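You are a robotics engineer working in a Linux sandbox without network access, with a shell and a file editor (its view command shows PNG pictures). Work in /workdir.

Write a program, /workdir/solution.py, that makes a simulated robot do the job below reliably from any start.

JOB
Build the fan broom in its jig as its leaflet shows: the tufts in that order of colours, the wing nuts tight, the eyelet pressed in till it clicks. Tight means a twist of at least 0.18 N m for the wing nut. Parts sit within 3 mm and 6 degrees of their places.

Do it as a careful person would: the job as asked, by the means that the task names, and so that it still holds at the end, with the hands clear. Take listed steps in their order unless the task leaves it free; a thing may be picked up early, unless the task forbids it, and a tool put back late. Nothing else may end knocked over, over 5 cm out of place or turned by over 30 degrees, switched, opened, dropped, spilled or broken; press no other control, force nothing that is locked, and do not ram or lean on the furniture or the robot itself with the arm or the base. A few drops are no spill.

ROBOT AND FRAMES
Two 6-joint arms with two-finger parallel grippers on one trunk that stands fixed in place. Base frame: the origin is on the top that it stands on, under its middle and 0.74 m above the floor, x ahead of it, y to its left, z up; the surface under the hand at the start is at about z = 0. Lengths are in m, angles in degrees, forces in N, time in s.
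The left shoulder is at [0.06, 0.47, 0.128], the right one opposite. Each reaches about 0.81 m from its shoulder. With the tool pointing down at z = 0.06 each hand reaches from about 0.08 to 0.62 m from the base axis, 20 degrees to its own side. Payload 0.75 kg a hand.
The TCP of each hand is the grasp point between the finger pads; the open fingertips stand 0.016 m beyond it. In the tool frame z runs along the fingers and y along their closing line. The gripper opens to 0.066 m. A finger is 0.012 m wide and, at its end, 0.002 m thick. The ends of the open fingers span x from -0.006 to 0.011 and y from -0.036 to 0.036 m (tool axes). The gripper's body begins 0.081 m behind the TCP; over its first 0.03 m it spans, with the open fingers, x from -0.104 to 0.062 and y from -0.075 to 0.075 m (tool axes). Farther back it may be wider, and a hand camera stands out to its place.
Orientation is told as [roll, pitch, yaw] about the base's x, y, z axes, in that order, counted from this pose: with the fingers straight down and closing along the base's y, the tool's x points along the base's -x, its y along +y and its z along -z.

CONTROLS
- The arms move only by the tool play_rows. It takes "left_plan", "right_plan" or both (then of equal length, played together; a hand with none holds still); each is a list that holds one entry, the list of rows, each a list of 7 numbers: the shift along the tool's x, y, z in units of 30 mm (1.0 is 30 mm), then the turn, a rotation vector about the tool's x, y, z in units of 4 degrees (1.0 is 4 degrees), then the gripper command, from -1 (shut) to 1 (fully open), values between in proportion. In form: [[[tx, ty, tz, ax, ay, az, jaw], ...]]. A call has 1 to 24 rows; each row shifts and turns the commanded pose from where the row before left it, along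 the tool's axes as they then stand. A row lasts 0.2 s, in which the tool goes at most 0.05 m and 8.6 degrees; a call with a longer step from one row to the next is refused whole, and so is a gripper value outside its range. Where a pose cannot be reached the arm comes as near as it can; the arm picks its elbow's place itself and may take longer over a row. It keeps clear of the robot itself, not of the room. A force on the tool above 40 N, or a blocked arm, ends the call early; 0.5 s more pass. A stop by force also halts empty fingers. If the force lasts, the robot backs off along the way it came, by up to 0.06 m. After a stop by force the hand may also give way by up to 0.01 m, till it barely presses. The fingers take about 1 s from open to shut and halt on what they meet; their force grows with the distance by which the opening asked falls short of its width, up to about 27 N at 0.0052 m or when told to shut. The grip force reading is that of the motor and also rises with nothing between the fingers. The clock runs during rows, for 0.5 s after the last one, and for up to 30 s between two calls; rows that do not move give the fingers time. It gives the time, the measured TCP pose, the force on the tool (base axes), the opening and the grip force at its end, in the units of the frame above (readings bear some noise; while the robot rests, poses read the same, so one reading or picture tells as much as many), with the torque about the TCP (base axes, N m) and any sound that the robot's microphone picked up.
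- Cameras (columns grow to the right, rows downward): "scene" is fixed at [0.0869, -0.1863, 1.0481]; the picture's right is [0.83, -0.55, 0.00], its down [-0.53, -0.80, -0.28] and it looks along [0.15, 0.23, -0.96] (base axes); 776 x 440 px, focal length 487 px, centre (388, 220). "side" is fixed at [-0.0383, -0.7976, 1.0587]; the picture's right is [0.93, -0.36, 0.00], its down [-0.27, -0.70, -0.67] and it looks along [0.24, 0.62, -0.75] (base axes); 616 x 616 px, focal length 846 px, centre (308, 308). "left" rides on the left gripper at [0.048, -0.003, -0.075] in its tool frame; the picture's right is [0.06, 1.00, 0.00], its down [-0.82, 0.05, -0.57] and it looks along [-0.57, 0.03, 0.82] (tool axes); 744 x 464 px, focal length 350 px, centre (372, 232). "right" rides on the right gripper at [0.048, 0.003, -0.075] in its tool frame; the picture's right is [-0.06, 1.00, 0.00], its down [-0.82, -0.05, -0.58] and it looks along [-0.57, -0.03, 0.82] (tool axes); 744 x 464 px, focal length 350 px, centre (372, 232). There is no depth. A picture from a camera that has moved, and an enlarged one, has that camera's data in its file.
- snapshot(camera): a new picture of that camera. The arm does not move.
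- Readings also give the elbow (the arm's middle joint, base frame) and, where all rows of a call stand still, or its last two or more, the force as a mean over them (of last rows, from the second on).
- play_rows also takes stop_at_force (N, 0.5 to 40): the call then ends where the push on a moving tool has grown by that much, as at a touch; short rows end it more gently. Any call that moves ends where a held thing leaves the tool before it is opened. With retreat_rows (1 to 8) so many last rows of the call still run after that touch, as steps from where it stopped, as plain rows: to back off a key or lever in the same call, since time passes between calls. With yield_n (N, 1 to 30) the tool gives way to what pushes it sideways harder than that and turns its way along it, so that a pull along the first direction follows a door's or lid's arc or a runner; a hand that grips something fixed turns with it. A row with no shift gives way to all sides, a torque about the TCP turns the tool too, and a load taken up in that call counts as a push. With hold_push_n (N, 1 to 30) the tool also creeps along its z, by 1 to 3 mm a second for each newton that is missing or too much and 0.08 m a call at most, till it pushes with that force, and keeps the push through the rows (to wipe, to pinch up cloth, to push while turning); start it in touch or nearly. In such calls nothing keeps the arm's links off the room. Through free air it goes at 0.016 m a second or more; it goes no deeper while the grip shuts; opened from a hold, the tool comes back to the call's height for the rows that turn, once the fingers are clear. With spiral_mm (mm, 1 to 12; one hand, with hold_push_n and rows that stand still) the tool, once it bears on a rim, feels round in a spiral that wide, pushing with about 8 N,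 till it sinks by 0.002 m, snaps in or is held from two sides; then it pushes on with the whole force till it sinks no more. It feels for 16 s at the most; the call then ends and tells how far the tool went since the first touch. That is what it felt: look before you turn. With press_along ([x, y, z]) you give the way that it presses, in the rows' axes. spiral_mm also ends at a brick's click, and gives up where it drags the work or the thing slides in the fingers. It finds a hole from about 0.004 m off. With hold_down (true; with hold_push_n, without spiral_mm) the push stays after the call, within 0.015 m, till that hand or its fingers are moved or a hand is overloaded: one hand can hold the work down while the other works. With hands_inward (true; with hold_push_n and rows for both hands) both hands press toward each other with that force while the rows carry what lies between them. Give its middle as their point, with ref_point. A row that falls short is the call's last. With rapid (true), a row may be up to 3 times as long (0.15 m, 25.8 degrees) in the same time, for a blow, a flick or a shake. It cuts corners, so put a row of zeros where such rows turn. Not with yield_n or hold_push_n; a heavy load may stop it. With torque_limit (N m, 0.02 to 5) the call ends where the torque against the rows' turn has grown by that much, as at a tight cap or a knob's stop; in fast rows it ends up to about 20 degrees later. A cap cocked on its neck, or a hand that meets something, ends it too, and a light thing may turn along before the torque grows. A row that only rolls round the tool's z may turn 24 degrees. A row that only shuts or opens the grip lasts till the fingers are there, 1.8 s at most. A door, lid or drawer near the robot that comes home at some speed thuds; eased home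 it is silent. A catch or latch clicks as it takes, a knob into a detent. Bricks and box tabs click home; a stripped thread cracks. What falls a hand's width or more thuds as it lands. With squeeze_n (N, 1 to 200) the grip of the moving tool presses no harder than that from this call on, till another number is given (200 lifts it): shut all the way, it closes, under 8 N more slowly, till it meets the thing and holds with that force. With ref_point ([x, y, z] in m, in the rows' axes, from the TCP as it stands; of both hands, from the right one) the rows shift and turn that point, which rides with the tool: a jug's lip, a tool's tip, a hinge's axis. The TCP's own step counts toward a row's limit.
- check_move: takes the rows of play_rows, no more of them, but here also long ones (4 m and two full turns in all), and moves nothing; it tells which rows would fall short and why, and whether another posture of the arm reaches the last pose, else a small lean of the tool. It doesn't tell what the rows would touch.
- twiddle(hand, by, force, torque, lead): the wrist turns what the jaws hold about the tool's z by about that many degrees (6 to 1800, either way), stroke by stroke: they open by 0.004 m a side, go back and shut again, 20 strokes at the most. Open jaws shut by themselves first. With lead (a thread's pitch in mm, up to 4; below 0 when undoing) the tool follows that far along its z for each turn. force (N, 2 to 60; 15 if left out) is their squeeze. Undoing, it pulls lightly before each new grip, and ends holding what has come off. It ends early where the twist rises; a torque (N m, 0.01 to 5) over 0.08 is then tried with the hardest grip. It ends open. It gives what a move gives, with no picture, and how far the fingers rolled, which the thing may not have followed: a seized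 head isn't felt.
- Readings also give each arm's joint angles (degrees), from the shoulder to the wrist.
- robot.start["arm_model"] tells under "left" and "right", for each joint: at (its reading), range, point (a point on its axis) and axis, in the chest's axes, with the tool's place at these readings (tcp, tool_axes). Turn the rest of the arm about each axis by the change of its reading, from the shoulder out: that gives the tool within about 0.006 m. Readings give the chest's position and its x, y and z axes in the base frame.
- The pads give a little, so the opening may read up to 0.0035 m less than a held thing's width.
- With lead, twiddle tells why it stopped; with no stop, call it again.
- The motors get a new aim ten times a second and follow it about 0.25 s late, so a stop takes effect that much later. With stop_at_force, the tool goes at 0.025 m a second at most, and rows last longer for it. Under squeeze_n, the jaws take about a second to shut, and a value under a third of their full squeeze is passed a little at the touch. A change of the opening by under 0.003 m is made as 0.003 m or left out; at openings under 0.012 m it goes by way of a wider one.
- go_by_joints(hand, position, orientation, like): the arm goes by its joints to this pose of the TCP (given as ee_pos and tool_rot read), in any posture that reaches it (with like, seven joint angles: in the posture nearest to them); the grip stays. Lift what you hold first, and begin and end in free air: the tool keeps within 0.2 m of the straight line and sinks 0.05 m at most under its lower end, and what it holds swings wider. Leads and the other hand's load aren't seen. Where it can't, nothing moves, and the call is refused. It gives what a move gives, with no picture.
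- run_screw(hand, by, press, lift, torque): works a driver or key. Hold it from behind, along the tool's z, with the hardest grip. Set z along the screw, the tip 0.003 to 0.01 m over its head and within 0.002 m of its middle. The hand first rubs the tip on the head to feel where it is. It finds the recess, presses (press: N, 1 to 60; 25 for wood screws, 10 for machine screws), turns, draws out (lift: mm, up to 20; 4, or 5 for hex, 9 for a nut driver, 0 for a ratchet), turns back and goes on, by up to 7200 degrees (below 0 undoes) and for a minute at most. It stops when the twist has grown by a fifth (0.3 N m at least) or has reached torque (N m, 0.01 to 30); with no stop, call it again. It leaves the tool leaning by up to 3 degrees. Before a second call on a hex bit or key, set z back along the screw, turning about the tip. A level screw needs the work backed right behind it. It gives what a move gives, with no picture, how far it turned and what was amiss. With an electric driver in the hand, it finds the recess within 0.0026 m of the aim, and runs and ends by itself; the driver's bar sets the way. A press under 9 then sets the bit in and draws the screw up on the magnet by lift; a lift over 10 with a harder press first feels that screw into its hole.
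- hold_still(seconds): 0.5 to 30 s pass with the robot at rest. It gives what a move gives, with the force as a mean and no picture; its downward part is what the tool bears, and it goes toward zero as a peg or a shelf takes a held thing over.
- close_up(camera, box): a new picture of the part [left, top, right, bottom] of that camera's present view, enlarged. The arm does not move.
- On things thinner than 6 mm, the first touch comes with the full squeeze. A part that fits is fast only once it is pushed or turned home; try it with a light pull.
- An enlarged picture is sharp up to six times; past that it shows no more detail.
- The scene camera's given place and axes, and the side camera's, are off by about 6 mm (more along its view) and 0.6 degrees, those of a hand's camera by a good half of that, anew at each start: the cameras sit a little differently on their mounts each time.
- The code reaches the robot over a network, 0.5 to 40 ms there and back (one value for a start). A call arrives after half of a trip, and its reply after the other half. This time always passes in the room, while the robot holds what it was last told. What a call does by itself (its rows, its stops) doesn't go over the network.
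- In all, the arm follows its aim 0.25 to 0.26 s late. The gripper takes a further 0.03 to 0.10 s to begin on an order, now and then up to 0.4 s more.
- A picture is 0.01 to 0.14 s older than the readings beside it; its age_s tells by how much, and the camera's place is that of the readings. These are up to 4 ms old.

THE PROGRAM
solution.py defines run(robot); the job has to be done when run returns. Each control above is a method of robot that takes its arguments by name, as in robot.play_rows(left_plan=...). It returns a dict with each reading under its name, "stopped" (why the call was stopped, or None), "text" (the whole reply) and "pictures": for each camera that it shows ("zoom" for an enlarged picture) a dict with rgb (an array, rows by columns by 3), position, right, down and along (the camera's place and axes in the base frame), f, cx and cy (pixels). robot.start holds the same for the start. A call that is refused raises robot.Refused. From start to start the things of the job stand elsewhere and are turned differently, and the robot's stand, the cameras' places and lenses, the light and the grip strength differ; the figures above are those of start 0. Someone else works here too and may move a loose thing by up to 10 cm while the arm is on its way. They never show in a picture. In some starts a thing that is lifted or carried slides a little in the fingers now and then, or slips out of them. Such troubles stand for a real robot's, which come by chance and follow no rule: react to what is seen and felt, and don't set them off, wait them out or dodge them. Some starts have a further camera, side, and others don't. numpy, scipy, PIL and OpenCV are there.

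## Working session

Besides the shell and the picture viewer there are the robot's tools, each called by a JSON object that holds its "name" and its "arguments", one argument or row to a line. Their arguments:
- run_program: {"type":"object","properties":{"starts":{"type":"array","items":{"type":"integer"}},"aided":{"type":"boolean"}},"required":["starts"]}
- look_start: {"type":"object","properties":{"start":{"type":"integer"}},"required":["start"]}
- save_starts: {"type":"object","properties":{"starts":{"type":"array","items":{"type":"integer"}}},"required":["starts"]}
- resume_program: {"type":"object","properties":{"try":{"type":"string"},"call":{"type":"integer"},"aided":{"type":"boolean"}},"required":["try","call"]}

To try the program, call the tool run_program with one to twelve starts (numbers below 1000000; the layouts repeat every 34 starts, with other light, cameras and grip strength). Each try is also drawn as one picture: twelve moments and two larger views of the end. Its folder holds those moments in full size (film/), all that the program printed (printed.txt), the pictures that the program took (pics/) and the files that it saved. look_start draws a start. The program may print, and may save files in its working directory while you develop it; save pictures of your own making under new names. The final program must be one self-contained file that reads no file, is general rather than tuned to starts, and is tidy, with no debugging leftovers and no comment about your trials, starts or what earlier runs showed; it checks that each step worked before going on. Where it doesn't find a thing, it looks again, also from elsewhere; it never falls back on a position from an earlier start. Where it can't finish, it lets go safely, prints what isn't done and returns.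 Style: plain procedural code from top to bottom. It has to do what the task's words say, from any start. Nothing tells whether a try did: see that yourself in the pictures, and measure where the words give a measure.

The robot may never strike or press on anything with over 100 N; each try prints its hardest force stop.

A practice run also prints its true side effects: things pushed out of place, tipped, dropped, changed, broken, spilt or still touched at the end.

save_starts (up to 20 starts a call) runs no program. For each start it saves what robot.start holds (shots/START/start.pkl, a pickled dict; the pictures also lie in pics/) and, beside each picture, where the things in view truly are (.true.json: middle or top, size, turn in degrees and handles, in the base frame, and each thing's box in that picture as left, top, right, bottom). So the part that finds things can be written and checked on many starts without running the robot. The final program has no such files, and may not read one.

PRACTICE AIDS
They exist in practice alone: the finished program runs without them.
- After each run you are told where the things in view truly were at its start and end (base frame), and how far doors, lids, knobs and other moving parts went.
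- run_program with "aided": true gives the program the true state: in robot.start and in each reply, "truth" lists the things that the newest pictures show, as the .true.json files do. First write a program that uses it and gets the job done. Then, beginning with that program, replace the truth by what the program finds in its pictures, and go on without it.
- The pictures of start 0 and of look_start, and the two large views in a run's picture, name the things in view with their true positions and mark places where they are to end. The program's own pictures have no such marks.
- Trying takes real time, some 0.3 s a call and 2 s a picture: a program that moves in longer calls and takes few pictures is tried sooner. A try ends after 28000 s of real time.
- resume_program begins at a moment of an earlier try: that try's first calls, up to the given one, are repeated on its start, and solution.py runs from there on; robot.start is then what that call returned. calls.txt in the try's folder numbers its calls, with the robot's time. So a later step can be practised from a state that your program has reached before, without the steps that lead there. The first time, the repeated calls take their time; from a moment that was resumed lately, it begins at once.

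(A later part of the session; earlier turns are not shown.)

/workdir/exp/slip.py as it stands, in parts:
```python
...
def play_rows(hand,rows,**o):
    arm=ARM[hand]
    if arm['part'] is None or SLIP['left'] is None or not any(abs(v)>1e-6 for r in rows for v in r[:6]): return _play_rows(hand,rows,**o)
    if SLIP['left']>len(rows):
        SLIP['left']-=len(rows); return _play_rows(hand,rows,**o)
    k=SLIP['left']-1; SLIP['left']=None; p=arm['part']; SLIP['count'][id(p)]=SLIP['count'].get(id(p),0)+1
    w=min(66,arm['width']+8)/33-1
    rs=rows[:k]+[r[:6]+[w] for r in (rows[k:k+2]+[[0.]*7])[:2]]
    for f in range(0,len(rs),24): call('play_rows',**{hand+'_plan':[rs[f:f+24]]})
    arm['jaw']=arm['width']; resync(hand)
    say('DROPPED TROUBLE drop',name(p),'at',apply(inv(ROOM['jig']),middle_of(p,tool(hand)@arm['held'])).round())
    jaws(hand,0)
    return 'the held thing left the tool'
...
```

{"name": "run_program", "arguments": {
  "starts": [138,140,141,143,145,146,148,149,151,152,154,156],
  "aided": true
}}

```text
start 138: the program ran to its end; ended at 1701 s after 1100 calls; force stops 0; side effects: none; picture: runs/055_start138/film.png
truly, at the start (base frame, m): green bound tuft middle [0.165, -0.012, 0.007], turned 71.0 degrees; red bound tuft middle [0.493, 0.324, 0.007], turned -90.0 degrees; yellow bound tuft middle [0.096, 0.236, 0.007], turned 90.0 degrees; blue bound tuft middle [0.433, 0.265, 0.007], turned -90.0 degrees; yellow bound tuft middle [0.625, 0.323, 0.007], turned 162.0 degrees; red bound tuft middle [0.246, 0.442, 0.007], turned -149.0 degrees; green bound tuft middle [0.302, 0.213, 0.007], turned -22.0 degrees; clamp bar middle [0.273, -0.304, 0.005], turned -78.0 degrees; washer middle [0.51, -0.155, 0.013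], turned -90.0 degrees; washer middle [0.51, -0.21, 0.013], turned -90.0 degrees; washer middle [0.51, -0.265, 0.013], turned -90.0 degrees; wing nut middle [0.125, -0.239, 0.007], turned 68.0 degrees; wing nut middle [0.547, -0.071, 0.007], turned 90.0 degrees; wing nut middle [0.127, -0.144, 0.007], turned -175.0 degrees; hanging eyelet middle [0.435, -0.304, 0.011], turned 136.0 degrees; broom stock middle [0.385, -0.075, 0.033], turned -90.0 degrees
truly, at the end (base frame, m): green bound tuft middle [0.165, -0.012, 0.007], turned 71.0 degrees; red bound tuft middle [0.493, 0.324, 0.007], turned -90.0 degrees; yellow bound tuft middle [0.096, 0.236, 0.007], turned 90.0 degrees; blue bound tuft middle [0.271, 0.132, 0.018], turned -115.0 degrees; yellow bound tuft middle [0.625, 0.323, 0.007], turned 162.0 degrees; red bound tuft middle [0.246, 0.442, 0.007], turned -149.0 degrees; green bound tuft middle [0.258, 0.346, 0.007], turned 9.0 degrees; clamp bar middle [0.273, -0.304, 0.005], turned -78.0 degrees; washer middle [0.51, -0.155, 0.013], turned -90.0 degrees; washer middle [0.51, -0.21, 0.013], turned -90.0 degrees; washer middle [0.51, -0.265, 0.013], turned -90.0 degrees; wing nut middle [0.125, -0.239, 0.007], turned 68.0 degrees; wing nut middle [0.547, -0.071, 0.007], turned 90.0 degrees; wing nut middle [0.127, -0.144, 0.007], turned -175.0 degrees; hanging eyelet middle [0.435, -0.304, 0.011], turned 136.0 degrees; top flange middle [0.375, -0.69, 0.009], turned -90.0 degrees
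Not done: blue tuft, yellow tuft, yellow tuft, red tuft, red tuft, green tuft, green tuft, clamp, washer, washer, washer, nut, nut, nut, eyelet; test.

start 140: the program ran to its end; ended at 1774 s after 1320 calls; force stops 0; side effects: none; picture: runs/055_start140/film.png
truly, at the start (base frame, m): green bound tuft middle [0.313, 0.348, 0.007], turned -97.0 degrees; red bound tuft middle [0.454, 0.183, 0.007], turned -8.0 degrees; yellow bound tuft middle [0.147, 0.327, 0.007], turned -150.0 degrees; blue bound tuft middle [0.483, 0.357, 0.007], turned -100.0 degrees; yellow bound tuft middle [0.584, 0.402, 0.007], turned -96.0 degrees; red bound tuft middle [0.222, 0.214, 0.007], turned -6.0 degrees; green bound tuft middle [0.387, 0.363, 0.007], turned -89.0 degrees; clamp bar middle [0.262, -0.319, 0.005], turned -92.0 degrees; washer middle [0.51, -0.155, 0.013], turned -90.0 degrees; washer middle [0.512, -0.221, 0.013], turned -91.0 degrees; washer middle [0.51, -0.265, 0.013], turned -90.0 degrees; wing nut middle [0.095, 0.052, 0.007], turned -45.0 degrees; wing nut middle [0.135, -0.056, 0.007], turned -169.0 degrees; wing nut middle [0.244, -0.199, 0.007], turned -124.0 degrees; hanging eyelet middle [0.139, -0.216, 0.011], turned 15.0 degrees; broom stock middle [0.385, -0.075, 0.033], turned -90.0 degrees
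truly, at the end (base frame, m): green bound tuft middle [0.313, 0.348, 0.007], turned -97.0 degrees; red bound tuft middle [0.454, 0.183, 0.007], turned -8.0 degrees; yellow bound tuft middle [0.147, 0.327, 0.007], turned -150.0 degrees; blue bound tuft middle [0.483, 0.357, 0.007], turned -100.0 degrees; yellow bound tuft middle [0.584, 0.402, 0.007], turned -96.0 degrees; red bound tuft middle [0.222, 0.214, 0.007], turned -6.0 degrees; green bound tuft middle [0.387, 0.363, 0.007], turned -89.0 degrees; clamp bar middle [0.368, -0.071, 0.036], turned -81.0 degrees; washer middle [0.51, -0.155, 0.013], turned -90.0 degrees; washer middle [0.512, -0.221, 0.013], turned -91.0 degrees; washer middle [0.51, -0.265, 0.013], turned -90.0 degrees; wing nut middle [0.095, 0.052, 0.007], turned -45.0 degrees; wing nut middle [0.135, -0.056, 0.007], turned -169.0 degrees; wing nut middle [0.244, -0.199, 0.007], turned -124.0 degrees; hanging eyelet middle [0.139, -0.216, 0.011], turned 15.0 degrees; top flange middle [0.375, -0.69, 0.009], turned -90.0 degrees
Not done: blue tuft, yellow tuft, yellow tuft, red tuft, red tuft, green tuft, green tuft, clamp, washer, washer, washer, nut, nut, nut, eyelet; test.

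start 141: the program ran to its end; ended at 3033 s after 4100 calls; force stops 0; side effects: none; picture: runs/055_start141/film.png
truly, at the start (base frame, m): green bound tuft middle [0.026, 0.164, 0.007], turned -56.0 degrees; red bound tuft middle [0.493, 0.324, 0.007], turned -90.0 degrees; yellow bound tuft middle [0.221, 0.356, 0.007], turned -106.0 degrees; blue bound tuft middle [0.44, 0.339, 0.007], turned -91.0 degrees; yellow bound tuft middle [0.566, 0.363, 0.007], turned -95.0 degrees; red bound tuft middle [0.181, 0.006, 0.007], turned 78.0 degrees; green bound tuft middle [0.344, 0.351, 0.007], turned -97.0 degrees; clamp bar middle [0.253, -0.266, 0.005], turned -5.0 degrees; washer middle [0.51, -0.155, 0.013], turned -90.0 degrees; washer middle [0.51, -0.21, 0.013], turned -90.0 degrees; washer middle [0.512, -0.253, 0.013], turned -93.0 degrees; wing nut middle [0.369, -0.273, 0.007], turned 65.0 degrees; wing nut middle [0.141, -0.198, 0.007], turned 88.0 degrees; wing nut middle [0.566, -0.297, 0.007], turned 50.0 degrees; hanging eyelet middle [0.497, -0.331, 0.011], turned 0.0 degrees; broom stock middle [0.385, -0.075, 0.033], turned -90.0 degrees
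truly, at the end (base frame, m): green bound tuft middle [0.491, 0.053, 0.027], turned -126.0 degrees; red bound tuft middle [0.314, 0.072, 0.027], turned -66.0 degrees; yellow bound tuft middle [0.423, 0.083, 0.027], turned -102.0 degrees; blue bound tuft middle [0.386, 0.088, 0.027], turned -90.0 degrees; yellow bound tuft middle [0.349, 0.084, 0.027], turned -77.0 degrees; red bound tuft middle [0.458, 0.072, 0.027], turned -114.0 degrees; green bound tuft middle [0.281, 0.054, 0.027], turned -53.0 degrees; clamp bar middle [0.385, -0.004, 0.039], turned -90.0 degrees; washer middle [0.385, -0.006, 0.044], turned 83.0 degrees; washer middle [0.479, -0.106, 0.008], turned -8.0 degrees; washer middle [0.469, -0.014, 0.044], turned -84.0 degrees; wing nut middle [0.369, -0.273, 0.007], turned 65.0 degrees; wing nut middle [0.141, -0.198, 0.007], turned 88.0 degrees; wing nut middle [0.566, -0.297, 0.007], turned 50.0 degrees; hanging eyelet middle [0.497, -0.331, 0.011], turned 0.0 degrees; card core middle [0.27, -0.76, 0.024], turned -90.0 degrees
capped

start 143: the program ran to its end; ended at 2379 s after 1628 calls; force stops 0; side effects: none; picture: runs/055_start143/film.png
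truly, at the start (base frame, m): green bound tuft middle [0.177, 0.045, 0.007], turned 48.0 degrees; red bound tuft middle [0.462, 0.324, 0.007], turned -96.0 degrees; yellow bound tuft middle [0.098, 0.296, 0.007], turned -40.0 degrees; blue bound tuft middle [0.331, 0.171, 0.007], turned -6.0 degrees; yellow bound tuft middle [0.645, 0.307, 0.007], turned -99.0 degrees; red bound tuft middle [0.308, 0.35, 0.007], turned -74.0 degrees; green bound tuft middle [0.39, 0.305, 0.007], turned -89.0 degrees; clamp bar middle [0.35, -0.363, 0.005], turned 5.0 degrees; washer middle [0.51, -0.155, 0.013], turned -90.0 degrees; washer middle [0.51, -0.21, 0.013], turned -90.0 degrees; washer middle [0.51, -0.265, 0.013], turned -90.0 degrees; wing nut middle [0.481, -0.367, 0.007], turned -13.0 degrees; wing nut middle [0.247, -0.337, 0.007], turned -149.0 degrees; wing nut middle [0.218, -0.155, 0.007], turned -168.0 degrees; hanging eyelet middle [0.56, -0.29, 0.011], turned -120.0 degrees; broom stock middle [0.385, -0.075, 0.033], turned -90.0 degrees
truly, at the end (base frame, m): green bound tuft middle [0.177, 0.045, 0.007], turned 48.0 degrees; red bound tuft middle [0.462, 0.324, 0.007], turned -96.0 degrees; yellow bound tuft middle [0.098, 0.296, 0.007], turned -40.0 degrees; blue bound tuft middle [0.331, 0.171, 0.007], turned -6.0 degrees; yellow bound tuft middle [0.645, 0.307, 0.007], turned -99.0 degrees; red bound tuft middle [0.308, 0.35, 0.007], turned -74.0 degrees; green bound tuft middle [0.39, 0.305, 0.007], turned -89.0 degrees; clamp bar middle [0.385, -0.003, 0.038], turned -90.0 degrees; washer middle [0.468, -0.013, 0.044], turned -111.0 degrees; washer middle [0.472, -0.123, 0.001], turned 83.0 degrees; washer middle [0.384, -0.007, 0.044], turned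 -114.0 degrees; wing nut middle [0.406, -0.033, 0.024], turned -60.0 degrees; wing nut middle [0.247, -0.337, 0.007], turned -149.0 degrees; wing nut middle [0.468, -0.014, 0.061], turned -165.0 degrees; hanging eyelet middle [0.56, -0.29, 0.011], turned -120.0 degrees; broom stock middle [0.385, -0.075, 0.033], turned -90.0 degrees
capped

start 145: the program ran to its end; ended at 3148 s after 3981 calls; force stops 0; side effects: none; picture: runs/055_start145/film.png
truly, at the start (base frame, m): green bound tuft middle [0.331, 0.324, 0.007], turned -90.0 degrees; red bound tuft middle [0.457, 0.351, 0.007], turned -83.0 degrees; yellow bound tuft middle [0.15, 0.217, 0.007], turned 119.0 degrees; blue bound tuft middle [0.451, 0.181, 0.007], turned 171.0 degrees; yellow bound tuft middle [0.614, 0.366, 0.007], turned -135.0 degrees; red bound tuft middle [0.257, 0.291, 0.007], turned -79.0 degrees; green bound tuft middle [0.39, 0.335, 0.007], turned -87.0 degrees; clamp bar middle [0.293, -0.402, 0.005], turned 103.0 degrees; washer middle [0.51, -0.155, 0.013], turned -90.0 degrees; washer middle [0.51, -0.221, 0.013], turned -93.0 degrees; washer middle [0.51, -0.265, 0.013], turned -90.0 degrees; wing nut middle [0.207, 0.095, 0.007], turned -146.0 degrees; wing nut middle [0.222, -0.222, 0.007], turned 133.0 degrees; wing nut middle [0.395, -0.262, 0.007], turned 71.0 degrees; hanging eyelet middle [0.547, -0.343, 0.011], turned -95.0 degrees; broom stock middle [0.385, -0.075, 0.033], turned -90.0 degrees
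truly, at the end (base frame, m): green bound tuft middle [0.331, 0.324, 0.007], turned -90.0 degrees; red bound tuft middle [0.457, 0.351, 0.007], turned -83.0 degrees; yellow bound tuft middle [0.15, 0.217, 0.007], turned 119.0 degrees; blue bound tuft middle [0.451, 0.181, 0.007], turned 171.0 degrees; yellow bound tuft middle [0.614, 0.366, 0.007], turned -135.0 degrees; red bound tuft middle [0.257, 0.291, 0.007], turned -79.0 degrees; green bound tuft middle [0.39, 0.335, 0.007], turned -87.0 degrees; clamp bar middle [0.384, -0.005, 0.038], turned -90.0 degrees; washer middle [0.467, -0.015, 0.044], turned -68.0 degrees; washer middle [0.384, -0.007, 0.044], turned -61.0 degrees; washer middle [0.449, -0.163, 0.007], turned -67.0 degrees; wing nut middle [0.207, 0.095, 0.007], turned -146.0 degrees; wing nut middle [0.222, -0.222, 0.007], turned 133.0 degrees; wing nut middle [0.395, -0.262, 0.007], turned 71.0 degrees; hanging eyelet middle [0.547, -0.343, 0.011], turned -95.0 degrees; top flange middle [0.375, -0.69, 0.009], turned -90.0 degrees
Not done: blue tuft, yellow tuft, yellow tuft, red tuft, red tuft, green tuft, green tuft, washer, nut, nut, nut, eyelet; test.

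start 146: the program ran to its end; ended at 3155 s after 4045 calls; force stops 0; side effects: none; picture: runs/055_start146/film.png
truly, at the start (base frame, m): green bound tuft middle [0.307, 0.355, 0.007], turned -106.0 degrees; red bound tuft middle [0.509, 0.325, 0.007], turned -94.0 degrees; yellow bound tuft middle [0.136, -0.041, 0.007], turned 58.0 degrees; blue bound tuft middle [0.437, 0.296, 0.007], turned -89.0 degrees; yellow bound tuft middle [0.606, 0.321, 0.007], turned -118.0 degrees; red bound tuft middle [0.209, 0.395, 0.007], turned -98.0 degrees; green bound tuft middle [0.186, 0.18, 0.007], turned -39.0 degrees; clamp bar middle [0.248, -0.391, 0.005], turned 89.0 degrees; washer middle [0.512, -0.168, 0.013], turned -86.0 degrees; washer middle [0.513, -0.225, 0.013], turned -89.0 degrees; washer middle [0.512, -0.264, 0.013], turned -86.0 degrees; wing nut middle [0.245, -0.055, 0.007], turned -178.0 degrees; wing nut middle [0.459, -0.393, 0.007], turned -166.0 degrees; wing nut middle [0.573, -0.288, 0.007], turned 16.0 degrees; hanging eyelet middle [0.23, -0.206, 0.011], turned 79.0 degrees; broom stock middle [0.385, -0.075, 0.033], turned -90.0 degrees
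truly, at the end (base frame, m): green bound tuft middle [0.307, 0.355, 0.007], turned -106.0 degrees; red bound tuft middle [0.509, 0.325, 0.007], turned -94.0 degrees; yellow bound tuft middle [0.136, -0.041, 0.007], turned 58.0 degrees; blue bound tuft middle [0.437, 0.296, 0.007], turned -89.0 degrees; yellow bound tuft middle [0.606, 0.321, 0.007], turned -118.0 degrees; red bound tuft middle [0.209, 0.395, 0.007], turned -98.0 degrees; green bound tuft middle [0.186, 0.18, 0.007], turned -39.0 degrees; clamp bar middle [0.385, -0.004, 0.038], turned -90.0 degrees; washer middle [0.384, -0.006, 0.044], turned -39.0 degrees; washer middle [0.524, -0.212, 0.007], turned -95.0 degrees; washer middle [0.467, -0.014, 0.044], turned -143.0 degrees; wing nut middle [0.245, -0.055, 0.007], turned -178.0 degrees; wing nut middle [0.459, -0.393, 0.007], turned -166.0 degrees; wing nut middle [0.573, -0.288, 0.007], turned 16.0 degrees; hanging eyelet middle [0.23, -0.206, 0.011], turned 79.0 degrees; top flange middle [0.375, -0.69, 0.009], turned -90.0 degrees
capped

start 148: the program ran to its end; ended at 2238 s after 1768 calls; force stops 1, the hardest at 40 N; side effects: br stock was pushed out of place; picture: runs/055_start148/film.png
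truly, at the start (base frame, m): green bound tuft middle [0.234, 0.309, 0.007], turned 3.0 degrees; red bound tuft middle [0.529, 0.368, 0.007], turned -95.0 degrees; yellow bound tuft middle [0.245, 0.475, 0.007], turned 157.0 degrees; blue bound tuft middle [0.453, 0.305, 0.007], turned -94.0 degrees; yellow bound tuft middle [0.634, 0.262, 0.007], turned -112.0 degrees; red bound tuft middle [0.205, 0.135, 0.007], turned -170.0 degrees; green bound tuft middle [0.384, 0.319, 0.007], turned -97.0 degrees; clamp bar middle [0.381, -0.451, 0.005], turned 55.0 degrees; washer middle [0.51, -0.155, 0.013], turned -90.0 degrees; washer middle [0.512, -0.205, 0.013], turned -90.0 degrees; washer middle [0.512, -0.244, 0.013], turned -86.0 degrees; wing nut middle [0.173, -0.063, 0.007], turned -141.0 degrees; wing nut middle [0.3, -0.3, 0.007], turned 165.0 degrees; wing nut middle [0.198, 0.005, 0.007], turned -49.0 degrees; hanging eyelet middle [0.229, -0.102, 0.011], turned -135.0 degrees; broom stock middle [0.385, -0.075, 0.033], turned -90.0 degrees
truly, at the end (base frame, m): green bound tuft middle [0.234, 0.309, 0.007], turned 3.0 degrees; red bound tuft middle [0.529, 0.368, 0.007], turned -95.0 degrees; yellow bound tuft middle [0.245, 0.475, 0.007], turned 157.0 degrees; blue bound tuft middle [0.453, 0.305, 0.007], turned -94.0 degrees; yellow bound tuft middle [0.634, 0.262, 0.007], turned -112.0 degrees; red bound tuft middle [0.205, 0.135, 0.007], turned -170.0 degrees; green bound tuft middle [0.384, 0.319, 0.007], turned -97.0 degrees; clamp bar middle [0.406, -0.01, 0.047], turned 164.0 degrees; washer middle [0.447, -0.098, 0.013], turned -83.0 degrees; washer middle [0.384, -0.003, 0.039], turned -170.0 degrees; washer middle [0.374, -0.086,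 0.059], turned -47.0 degrees; wing nut middle [0.173, -0.063, 0.007], turned -141.0 degrees; wing nut middle [0.302, -0.295, 0.006], turned 166.0 degrees; wing nut middle [0.46, -0.009, 0.022], turned 78.0 degrees; hanging eyelet middle [0.229, -0.102, 0.011], turned -135.0 degrees
capped

start 149: the program ran to its end; ended at 1539 s after 1611 calls; force stops 0; side effects: none; picture: runs/055_start149/film.png
truly, at the start (base frame, m): green bound tuft middle [0.255, 0.308, 0.007], turned -100.0 degrees; red bound tuft middle [0.458, 0.268, 0.007], turned -93.0 degrees; yellow bound tuft middle [0.158, 0.242, 0.007], turned -95.0 degrees; blue bound tuft middle [0.39, 0.307, 0.007], turned -91.0 degrees; yellow bound tuft middle [0.623, 0.316, 0.007], turned -139.0 degrees; red bound tuft middle [0.111, -0.045, 0.007], turned 109.0 degrees; green bound tuft middle [0.326, 0.289, 0.007], turned -91.0 degrees; clamp bar middle [0.431, -0.414, 0.005], turned 83.0 degrees; washer middle [0.463, -0.203, 0.013], turned -89.0 degrees; washer middle [0.46, -0.26, 0.013], turned -90.0 degrees; washer middle [0.458, -0.299, 0.013], turned -87.0 degrees; wing nut middle [0.276, 0.152, 0.007], turned -154.0 degrees; wing nut middle [0.284, -0.278, 0.007], turned -99.0 degrees; wing nut middle [0.193, -0.165, 0.007], turned 71.0 degrees; hanging eyelet middle [0.162, -0.349, 0.011], turned 109.0 degrees; broom stock middle [0.335, -0.125, 0.033], turned -90.0 degrees
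truly, at the end (base frame, m): green bound tuft middle [0.255, 0.308, 0.007], turned -100.0 degrees; red bound tuft middle [0.458, 0.268, 0.007], turned -93.0 degrees; yellow bound tuft middle [0.158, 0.242, 0.007], turned -95.0 degrees; blue bound tuft middle [0.39, 0.307, 0.007], turned -91.0 degrees; yellow bound tuft middle [0.623, 0.316, 0.007], turned -139.0 degrees; red bound tuft middle [0.111, -0.045, 0.007], turned 109.0 degrees; green bound tuft middle [0.326, 0.289, 0.007], turned -91.0 degrees; clamp bar middle [0.335, -0.055, 0.038], turned -90.0 degrees; washer middle [0.417, -0.065, 0.044], turned 10.0 degrees; washer middle [0.335, -0.058, 0.044], turned -98.0 degrees; washer middle [0.252, -0.065, 0.044], turned 41.0 degrees; wing nut middle [0.417, -0.064, 0.061], turned -179.0 degrees; wing nut middle [0.334, -0.057, 0.061], turned 90.0 degrees; wing nut middle [0.252, -0.065, 0.061], turned 135.0 degrees; hanging eyelet middle [0.335, -0.225, 0.03], turned -147.0 degrees; top flange middle [0.325, -0.74, 0.009], turned -90.0 degrees
Not done: blue tuft, yellow tuft, yellow tuft, red tuft, red tuft, green tuft, green tuft, nut, nut, nut, eyelet; test.

start 151: the program ran to its end; ended at 1361 s after 1481 calls; force stops 0; side effects: none; picture: runs/055_start151/film.png
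truly, at the start (base frame, m): green bound tuft middle [0.331, 0.324, 0.007], turned -90.0 degrees; red bound tuft middle [0.214, 0.131, 0.007], turned 76.0 degrees; yellow bound tuft middle [0.143, 0.323, 0.007], turned -136.0 degrees; blue bound tuft middle [0.47, 0.246, 0.007], turned -111.0 degrees; yellow bound tuft middle [0.567, 0.369, 0.007], turned -88.0 degrees; red bound tuft middle [0.26, 0.331, 0.007], turned -88.0 degrees; green bound tuft middle [0.385, 0.324, 0.007], turned -90.0 degrees; clamp bar middle [0.161, -0.115, 0.005], turned -100.0 degrees; washer middle [0.514, -0.156, 0.013], turned -90.0 degrees; washer middle [0.512, -0.207, 0.013], turned -89.0 degrees; washer middle [0.51, -0.265, 0.013], turned -90.0 degrees; wing nut middle [0.179, -0.012, 0.007], turned 64.0 degrees; wing nut middle [0.167, -0.309, 0.007], turned -94.0 degrees; wing nut middle [0.517, -0.084, 0.007], turned 114.0 degrees; hanging eyelet middle [0.473, -0.359, 0.011], turned 6.0 degrees; broom stock middle [0.385, -0.075, 0.033], turned -90.0 degrees
truly, at the end (base frame, m): green bound tuft middle [0.331, 0.324, 0.007], turned -90.0 degrees; red bound tuft middle [0.214, 0.131, 0.007], turned 76.0 degrees; yellow bound tuft middle [0.143, 0.323, 0.007], turned -136.0 degrees; blue bound tuft middle [0.47, 0.246, 0.007], turned -111.0 degrees; yellow bound tuft middle [0.567, 0.369, 0.007], turned -88.0 degrees; red bound tuft middle [0.26, 0.331, 0.007], turned -88.0 degrees; green bound tuft middle [0.385, 0.324, 0.007], turned -90.0 degrees; clamp bar middle [0.385, -0.004, 0.038], turned -90.0 degrees; washer middle [0.467, -0.013, 0.044], turned 55.0 degrees; washer middle [0.384, -0.006, 0.044], turned -2.0 degrees; washer middle [0.302, -0.014, 0.044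], turned 90.0 degrees; wing nut middle [0.302, -0.014, 0.061], turned -120.0 degrees; wing nut middle [0.467, -0.013, 0.061], turned 73.0 degrees; wing nut middle [0.384, -0.006, 0.061], turned 90.0 degrees; hanging eyelet middle [0.234, -0.307, 0.011], turned 75.0 degrees; top flange middle [0.375, -0.69, 0.009], turned -90.0 degrees
Not done: blue tuft, yellow tuft, yellow tuft, red tuft, red tuft, green tuft, green tuft, nut, nut, nut, eyelet; test.

start 152: the program ran to its end; ended at 1430 s after 1550 calls; force stops 0; side effects: none; picture: runs/055_start152/film.png
truly, at the start (base frame, m): green bound tuft middle [0.357, 0.376, 0.007], turned -106.0 degrees; red bound tuft middle [0.263, 0.157, 0.007], turned 5.0 degrees; yellow bound tuft middle [0.267, 0.323, 0.007], turned -101.0 degrees; blue bound tuft middle [0.439, 0.324, 0.007], turned -90.0 degrees; yellow bound tuft middle [0.614, 0.392, 0.007], turned -171.0 degrees; red bound tuft middle [0.145, 0.019, 0.007], turned 93.0 degrees; green bound tuft middle [0.621, 0.301, 0.007], turned -172.0 degrees; clamp bar middle [0.397, -0.457, 0.005], turned 124.0 degrees; washer middle [0.51, -0.155, 0.013], turned -90.0 degrees; washer middle [0.51, -0.21, 0.013], turned -90.0 degrees; washer middle [0.51, -0.265, 0.013], turned -90.0 degrees; wing nut middle [0.25, -0.242, 0.007], turned 133.0 degrees; wing nut middle [0.223, -0.113, 0.007], turned -64.0 degrees; wing nut middle [0.326, -0.29, 0.007], turned 23.0 degrees; hanging eyelet middle [0.196, -0.312, 0.011], turned 141.0 degrees; broom stock middle [0.385, -0.075, 0.033], turned -90.0 degrees
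truly, at the end (base frame, m): green bound tuft middle [0.357, 0.376, 0.007], turned -106.0 degrees; red bound tuft middle [0.263, 0.157, 0.007], turned 5.0 degrees; yellow bound tuft middle [0.267, 0.323, 0.007], turned -101.0 degrees; blue bound tuft middle [0.439, 0.324, 0.007], turned -90.0 degrees; yellow bound tuft middle [0.614, 0.392, 0.007], turned -171.0 degrees; red bound tuft middle [0.145, 0.019, 0.007], turned 93.0 degrees; green bound tuft middle [0.621, 0.301, 0.007], turned -172.0 degrees; clamp bar middle [0.385, -0.004, 0.038], turned -90.0 degrees; washer middle [0.303, -0.013, 0.044], turned 37.0 degrees; washer middle [0.385, -0.007, 0.044], turned 36.0 degrees; washer middle [0.468, -0.016, 0.044], turned -175.0 degrees; wing nut middle [0.386, -0.007, 0.061], turned 104.0 degrees; wing nut middle [0.468, -0.015, 0.061], turned -106.0 degrees; wing nut middle [0.303, -0.013, 0.061], turned -61.0 degrees; hanging eyelet middle [0.384, -0.175, 0.03], turned 95.0 degrees; top flange middle [0.375, -0.69, 0.009], turned -90.0 degrees
Not done: blue tuft, yellow tuft, yellow tuft, red tuft, red tuft, green tuft, green tuft, nut, nut, nut, eyelet; test.

start 154: the program ran to its end; ended at 1789 s after 2525 calls; force stops 0; side effects: none; picture: runs/055_start154/film.png
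truly, at the start (base frame, m): green bound tuft middle [0.308, 0.359, 0.007], turned -84.0 degrees; red bound tuft middle [0.495, 0.486, 0.007], turned 30.0 degrees; yellow bound tuft middle [0.031, 0.212, 0.007], turned -160.0 degrees; blue bound tuft middle [0.403, 0.277, 0.007], turned -72.0 degrees; yellow bound tuft middle [0.59, 0.301, 0.007], turned 15.0 degrees; red bound tuft middle [0.205, 0.317, 0.007], turned -80.0 degrees; green bound tuft middle [0.226, 0.16, 0.007], turned -1.0 degrees; clamp bar middle [0.276, -0.407, 0.005], turned -98.0 degrees; washer middle [0.462, -0.157, 0.013], turned -93.0 degrees; washer middle [0.46, -0.217, 0.013], turned -90.0 degrees; washer middle [0.46, -0.265, 0.013], turned -90.0 degrees; wing nut middle [0.142, -0.193, 0.007], turned -163.0 degrees; wing nut middle [0.137, -0.018, 0.007], turned -67.0 degrees; wing nut middle [0.304, -0.308, 0.007], turned 61.0 degrees; hanging eyelet middle [0.484, -0.04, 0.011], turned -66.0 degrees; broom stock middle [0.335, -0.075, 0.033], turned -90.0 degrees
truly, at the end (base frame, m): green bound tuft middle [0.308, 0.359, 0.007], turned -84.0 degrees; red bound tuft middle [0.495, 0.486, 0.007], turned 30.0 degrees; yellow bound tuft middle [0.031, 0.212, 0.007], turned -160.0 degrees; blue bound tuft middle [0.403, 0.277, 0.007], turned -72.0 degrees; yellow bound tuft middle [0.59, 0.301, 0.007], turned 15.0 degrees; red bound tuft middle [0.205, 0.317, 0.007], turned -80.0 degrees; green bound tuft middle [0.226, 0.16, 0.007], turned -1.0 degrees; clamp bar middle [0.335, -0.003, 0.038], turned -90.0 degrees; washer middle [0.252, -0.015, 0.044], turned 157.0 degrees; washer middle [0.417, -0.013, 0.044], turned -13.0 degrees; washer middle [0.482, -0.166, 0.003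], turned -98.0 degrees; wing nut middle [0.252, -0.014, 0.061], turned -90.0 degrees; wing nut middle [0.334, -0.006, 0.061], turned -59.0 degrees; wing nut middle [0.417, -0.013, 0.061], turned -60.0 degrees; hanging eyelet middle [0.336, -0.174, 0.03], turned -52.0 degrees; top flange middle [0.325, -0.69, 0.009], turned -90.0 degrees
Not done: blue tuft, yellow tuft, yellow tuft, red tuft, red tuft, green tuft, green tuft, washer, nut, nut, nut, eyelet; test.

start 156: the program ran to its end; ended at 2988 s after 3855 calls; force stops 0; side effects: none; picture: runs/055_start156/film.png
truly, at the start (base frame, m): green bound tuft middle [0.058, 0.277, 0.007], turned 90.0 degrees; red bound tuft middle [0.443, 0.274, 0.007], turned -90.0 degrees; yellow bound tuft middle [0.129, 0.216, 0.007], turned -93.0 degrees; blue bound tuft middle [0.356, 0.307, 0.007], turned -87.0 degrees; yellow bound tuft middle [0.535, 0.285, 0.007], turned -98.0 degrees; red bound tuft middle [0.273, 0.267, 0.007], turned 72.0 degrees; green bound tuft middle [0.298, 0.145, 0.007], turned 178.0 degrees; clamp bar middle [0.36, -0.477, 0.005], turned -6.0 degrees; washer middle [0.46, -0.205, 0.013], turned -90.0 degrees; washer middle [0.46, -0.26, 0.013], turned -90.0 degrees; washer middle [0.46, -0.315, 0.013], turned -90.0 degrees; wing nut middle [0.092, 0.059, 0.007], turned -136.0 degrees; wing nut middle [0.267, -0.339, 0.007], turned -39.0 degrees; wing nut middle [0.061, -0.068, 0.007], turned -39.0 degrees; hanging eyelet middle [0.115, -0.164, 0.011], turned -121.0 degrees; broom stock middle [0.335, -0.125, 0.033], turned -90.0 degrees
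truly, at the end (base frame, m): green bound tuft middle [0.231, 0.004, 0.027], turned -54.0 degrees; red bound tuft middle [0.409, 0.022, 0.027], turned -115.0 degrees; yellow bound tuft middle [0.373, 0.033, 0.027], turned -103.0 degrees; blue bound tuft middle [0.336, 0.038, 0.027], turned -90.0 degrees; yellow bound tuft middle [0.299, 0.034, 0.027], turned -78.0 degrees; red bound tuft middle [0.264, 0.023, 0.027], turned -66.0 degrees; green bound tuft middle [0.44, 0.004, 0.027], turned -126.0 degrees; clamp bar middle [0.335, -0.055, 0.039], turned -90.0 degrees; washer middle [0.296, -0.102, 0.013], turned -115.0 degrees; washer middle [0.418, -0.066, 0.044], turned -21.0 degrees; washer middle [0.335, -0.057, 0.044], turned 52.0 degrees; wing nut middle [0.092, 0.059, 0.007], turned -136.0 degrees; wing nut middle [0.267, -0.339, 0.007], turned -39.0 degrees; wing nut middle [0.061, -0.068, 0.007], turned -39.0 degrees; hanging eyelet middle [0.115, -0.164, 0.011], turned -121.0 degrees; top flange middle [0.325, -0.74, 0.009], turned -90.0 degrees
capped
```

```bash
cd /workdir
for s in 138 140 141 143 145 146 148 149 151 152 154 156; do echo "== $s: $(grep -E 'DROPPED|RESULT' runs/055_start$s/log.txt | grep -v 'drops 0.* ok' | sed -E 's/^\[[0-9]+ t[0-9]+ (p[0-9]+)\] /\1 /; s/DROPPED TROUBLE drop /D /; s/RESULT /=> /; s/ +/ /g; s/\. / /g; s/\.\]/]/; s/drops [0-9] //' | tr '\n' ';')"; done
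```

```text
== 138: p37 D blue tuft at [ -1 125 58];p269 => blue tuft 1495 s the blue tuft was not found;
== 140: p162 D clamp at [-18 115 116];p394 => clamp 1428 s the clamp was not found;
== 141: p46 D yellow tuft at [-178 394 59];p58 => yellow tuft 87 s ok;p114 D washer at [ 129 -165 33];p127 D washer at [ 126 -137 68];p165 => washer 269 s ok;p168 D washer at [ 78 15 101];p181 D washer at [128 -68 66];p912 => washer 1312 s ok;
== 143: p55 D washer at [ 13 103 107];p80 D washer at [127 -4 21];p96 => washer 193 s ok;p99 D washer at [26 3 86];p125 D washer at [ 99 -35 49];p155 => washer 298 s the fingers missed the washer;p179 D nut at [12 62 80];
== 145: p33 D clamp at [ 46 -109 101];p46 => clamp 111 s ok;p49 D washer at [ 136 -100 77];p61 D washer at [81 74 61];p77 => washer 179 s ok;p116 D washer at [21 -8 84];p1734 => washer 2698 s the washer was not found;
== 146: p29 D clamp at [ -82 -284 71];p47 => clamp 203 s ok;p50 D washer at [129 -86 59];p59 D washer at [126 -73 50];p74 => washer 138 s ok;p83 D washer at [ 77 -17 77];p93 D washer at [ 11 104 100];p108 => washer 166 s ok;
== 148: p47 D clamp at [ -10 -374 26];p58 => clamp 73 s ok;p60 D washer at [ 126 -117 34];p66 D washer at [ 128 -152 35];p80 => washer 121 s ok;p88 D washer at [-0 60 73];p102 => washer 119 s ok;p105 D washer at [ 76 -11 85];p140 D washer at [44 2 92];p152 => washer 267 s the fingers missed the washer;p155 D nut at [-191 96 26];p270 => nut 616 s the right arm did not get there: right hand out of reach, approached as far as the arm can;p273 D nut at [ -84 -209 27];
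== 149: p48 D washer at [128 -76 74];p55 D washer at [94 70 98];p72 => washer 140 s ok;p75 D washer at [66 33 94];p86 D washer at [118 -6 50];p105 => washer 145 s ok;p117 D washer at [119 -7 22];p131 D washer at [-87 88 76];p163 => washer 312 s ok;p166 D nut at [-77 140 118];p192 => nut 244 s ok;p195 D nut at [ -48 -135 57];p214 => nut 185 s ok;p232 D eyelet at [-151 -195 75];p237 D eyelet at [-18 -68 77];p254 => eyelet 171 s ok;
== 151: p37 D washer at [127 -70 84];p44 D washer at [128 -70 32];p58 => washer 133 s ok;p70 D washer at [ 123 -178 33];p82 D washer at [ 87 -103 74];p96 => washer 148 s ok;p129 D nut at [-323 215 67];p146 => nut 190 s ok;p154 D nut at [-62 63 84];p173 => nut 224 s ok;p176 D eyelet at [ 44 -156 78];p233 D eyelet at [ -1 -102 92];p270 => eyelet 360 s the eyelet lies where no hand can take it;
== 152: p28 D clamp at [ 88 -47 94];p41 => clamp 112 s ok;p47 D washer at [90 84 75];p58 D washer at [ 76 95 102];p80 => washer 200 s ok;p95 D washer at [50 5 81];p102 D washer at [ 77 -12 33];p118 => washer 154 s ok;p121 D nut at [-240 -84 64];p138 => nut 114 s ok;p146 D nut at [ 13 63 107];p170 => nut 267 s ok;p174 D nut at [ -96 -158 64];p192 => nut 132 s ok;p272 D eyelet at [-187 -225 35];p282 D eyelet at [ -39 -122 99];p301 => eyelet 296 s ok;
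== 154: p24 D clamp at [ 14 102 113];p56 => clamp 235 s ok;p59 D washer at [134 -1 91];p70 D washer at [118 -76 73];p84 => washer 141 s ok;p87 D washer at [129 -67 60];p94 D washer at [ 97 -30 73];p126 => washer 229 s the washer was gone when the hand came down;p151 D washer at [ 49 9 100];p160 D washer at [ 56 -24 79];p175 => washer 233 s ok;p193 D nut at [-197 69 28];p215 => nut 244 s ok;p218 D nut at [-203 27 116];p240 => nut 192 s ok;p243 D eyelet at [ 91 8 114];p290 D eyelet at [172 -82 100];p318 => eyelet 343 s ok;
== 156: p106 D clamp at [ 72 68 108];p119 => clamp 99 s ok;p132 D washer at [-21 95 90];p142 D washer at [-0 83 73];p156 => washer 149 s ok;p159 D washer at [ 21 46 100];p169 D washer at [-63 62 101];
```

```bash
cd /workdir; ls; wc -l src/*.py; cat exp/slip.py
```

```text
ck
dev
exp
pics
runs
shots
solution.py
src
src_039
src_044
src_046
src_048
src_049
src_052
start0
viz
    83 src/a_base.py
   116 src/b_models.py
   207 src/c_vision.py
   359 src/d_arm.py
   224 src/e_calib.py
   370 src/f_search.py
   196 src/g_plan.py
   428 src/h_handle.py
   280 src/i_finish.py
  2263 total
import random
CAP_REAL=3300
RND=random.Random(START*13+1); SLIP=dict(left=None,count={})
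_close_on=close_on
def close_on(hand,goal,hold):
    ok=_close_on(hand,goal,hold); p=SLIP['part']; n=SLIP['count'].get(id(p),0)
    chance,most={'tuft':(.25,1),'clamp':(.5,1),'washer':(.8,2),'nut':(.5,1),'eyelet':(.8,2)}[p['kind']]
    SLIP['left']=RND.choice([2,3,3,4]+list(range(4,22))) if ok and n<most and RND.random()<chance else None
    return ok
_play_rows=play_rows
def play_rows(hand,rows,**o):
    arm=ARM[hand]
    if arm['part'] is None or SLIP['left'] is None or not any(abs(v)>1e-6 for r in rows for v in r[:6]): return _play_rows(hand,rows,**o)
    if SLIP['left']>len(rows):
        SLIP['left']-=len(rows); return _play_rows(hand,rows,**o)
    k=SLIP['left']-1; SLIP['left']=None; p=arm['part']; SLIP['count'][id(p)]=SLIP['count'].get(id(p),0)+1
    w=min(66,arm['width']+8)/33-1
    rs=rows[:k]+[r[:6]+[w] for r in (rows[k:k+2]+[[0.]*7])[:2]]
    for f in range(0,len(rs),24): call('play_rows',**{hand+'_plan':[rs[f:f+24]]})
    arm['jaw']=arm['width']; resync(hand)
    say('DROPPED TROUBLE drop',name(p),'at',apply(inv(ROOM['jig']),middle_of(p,tool(hand)@arm['held'])).round())
    jaws(hand,0)
    return 'the held thing left the tool'
_is_holding=is_holding
def build():
    search(PARTS)
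    todo=PARTS if START%3==0 else PARTS[7:]
    for part in todo:
        SLIP['part']=part
        if START%3==0 and is_in_the_way(part): keep_trying(5,bring,part,True)
    for part in todo:
        SLIP['part']=part; t=ROOM['t']
        if _time.time()-_T0>CAP_REAL: break
        r=keep_trying(9,bring,part)
        say('RESULT',name(part),'drops',SLIP['count'].get(id(part),0),'%.0f s'%(ROOM['t']-t),r or 'ok')
        if r and part['kind'] in('tuft','clamp'): break
    return 'test'
```

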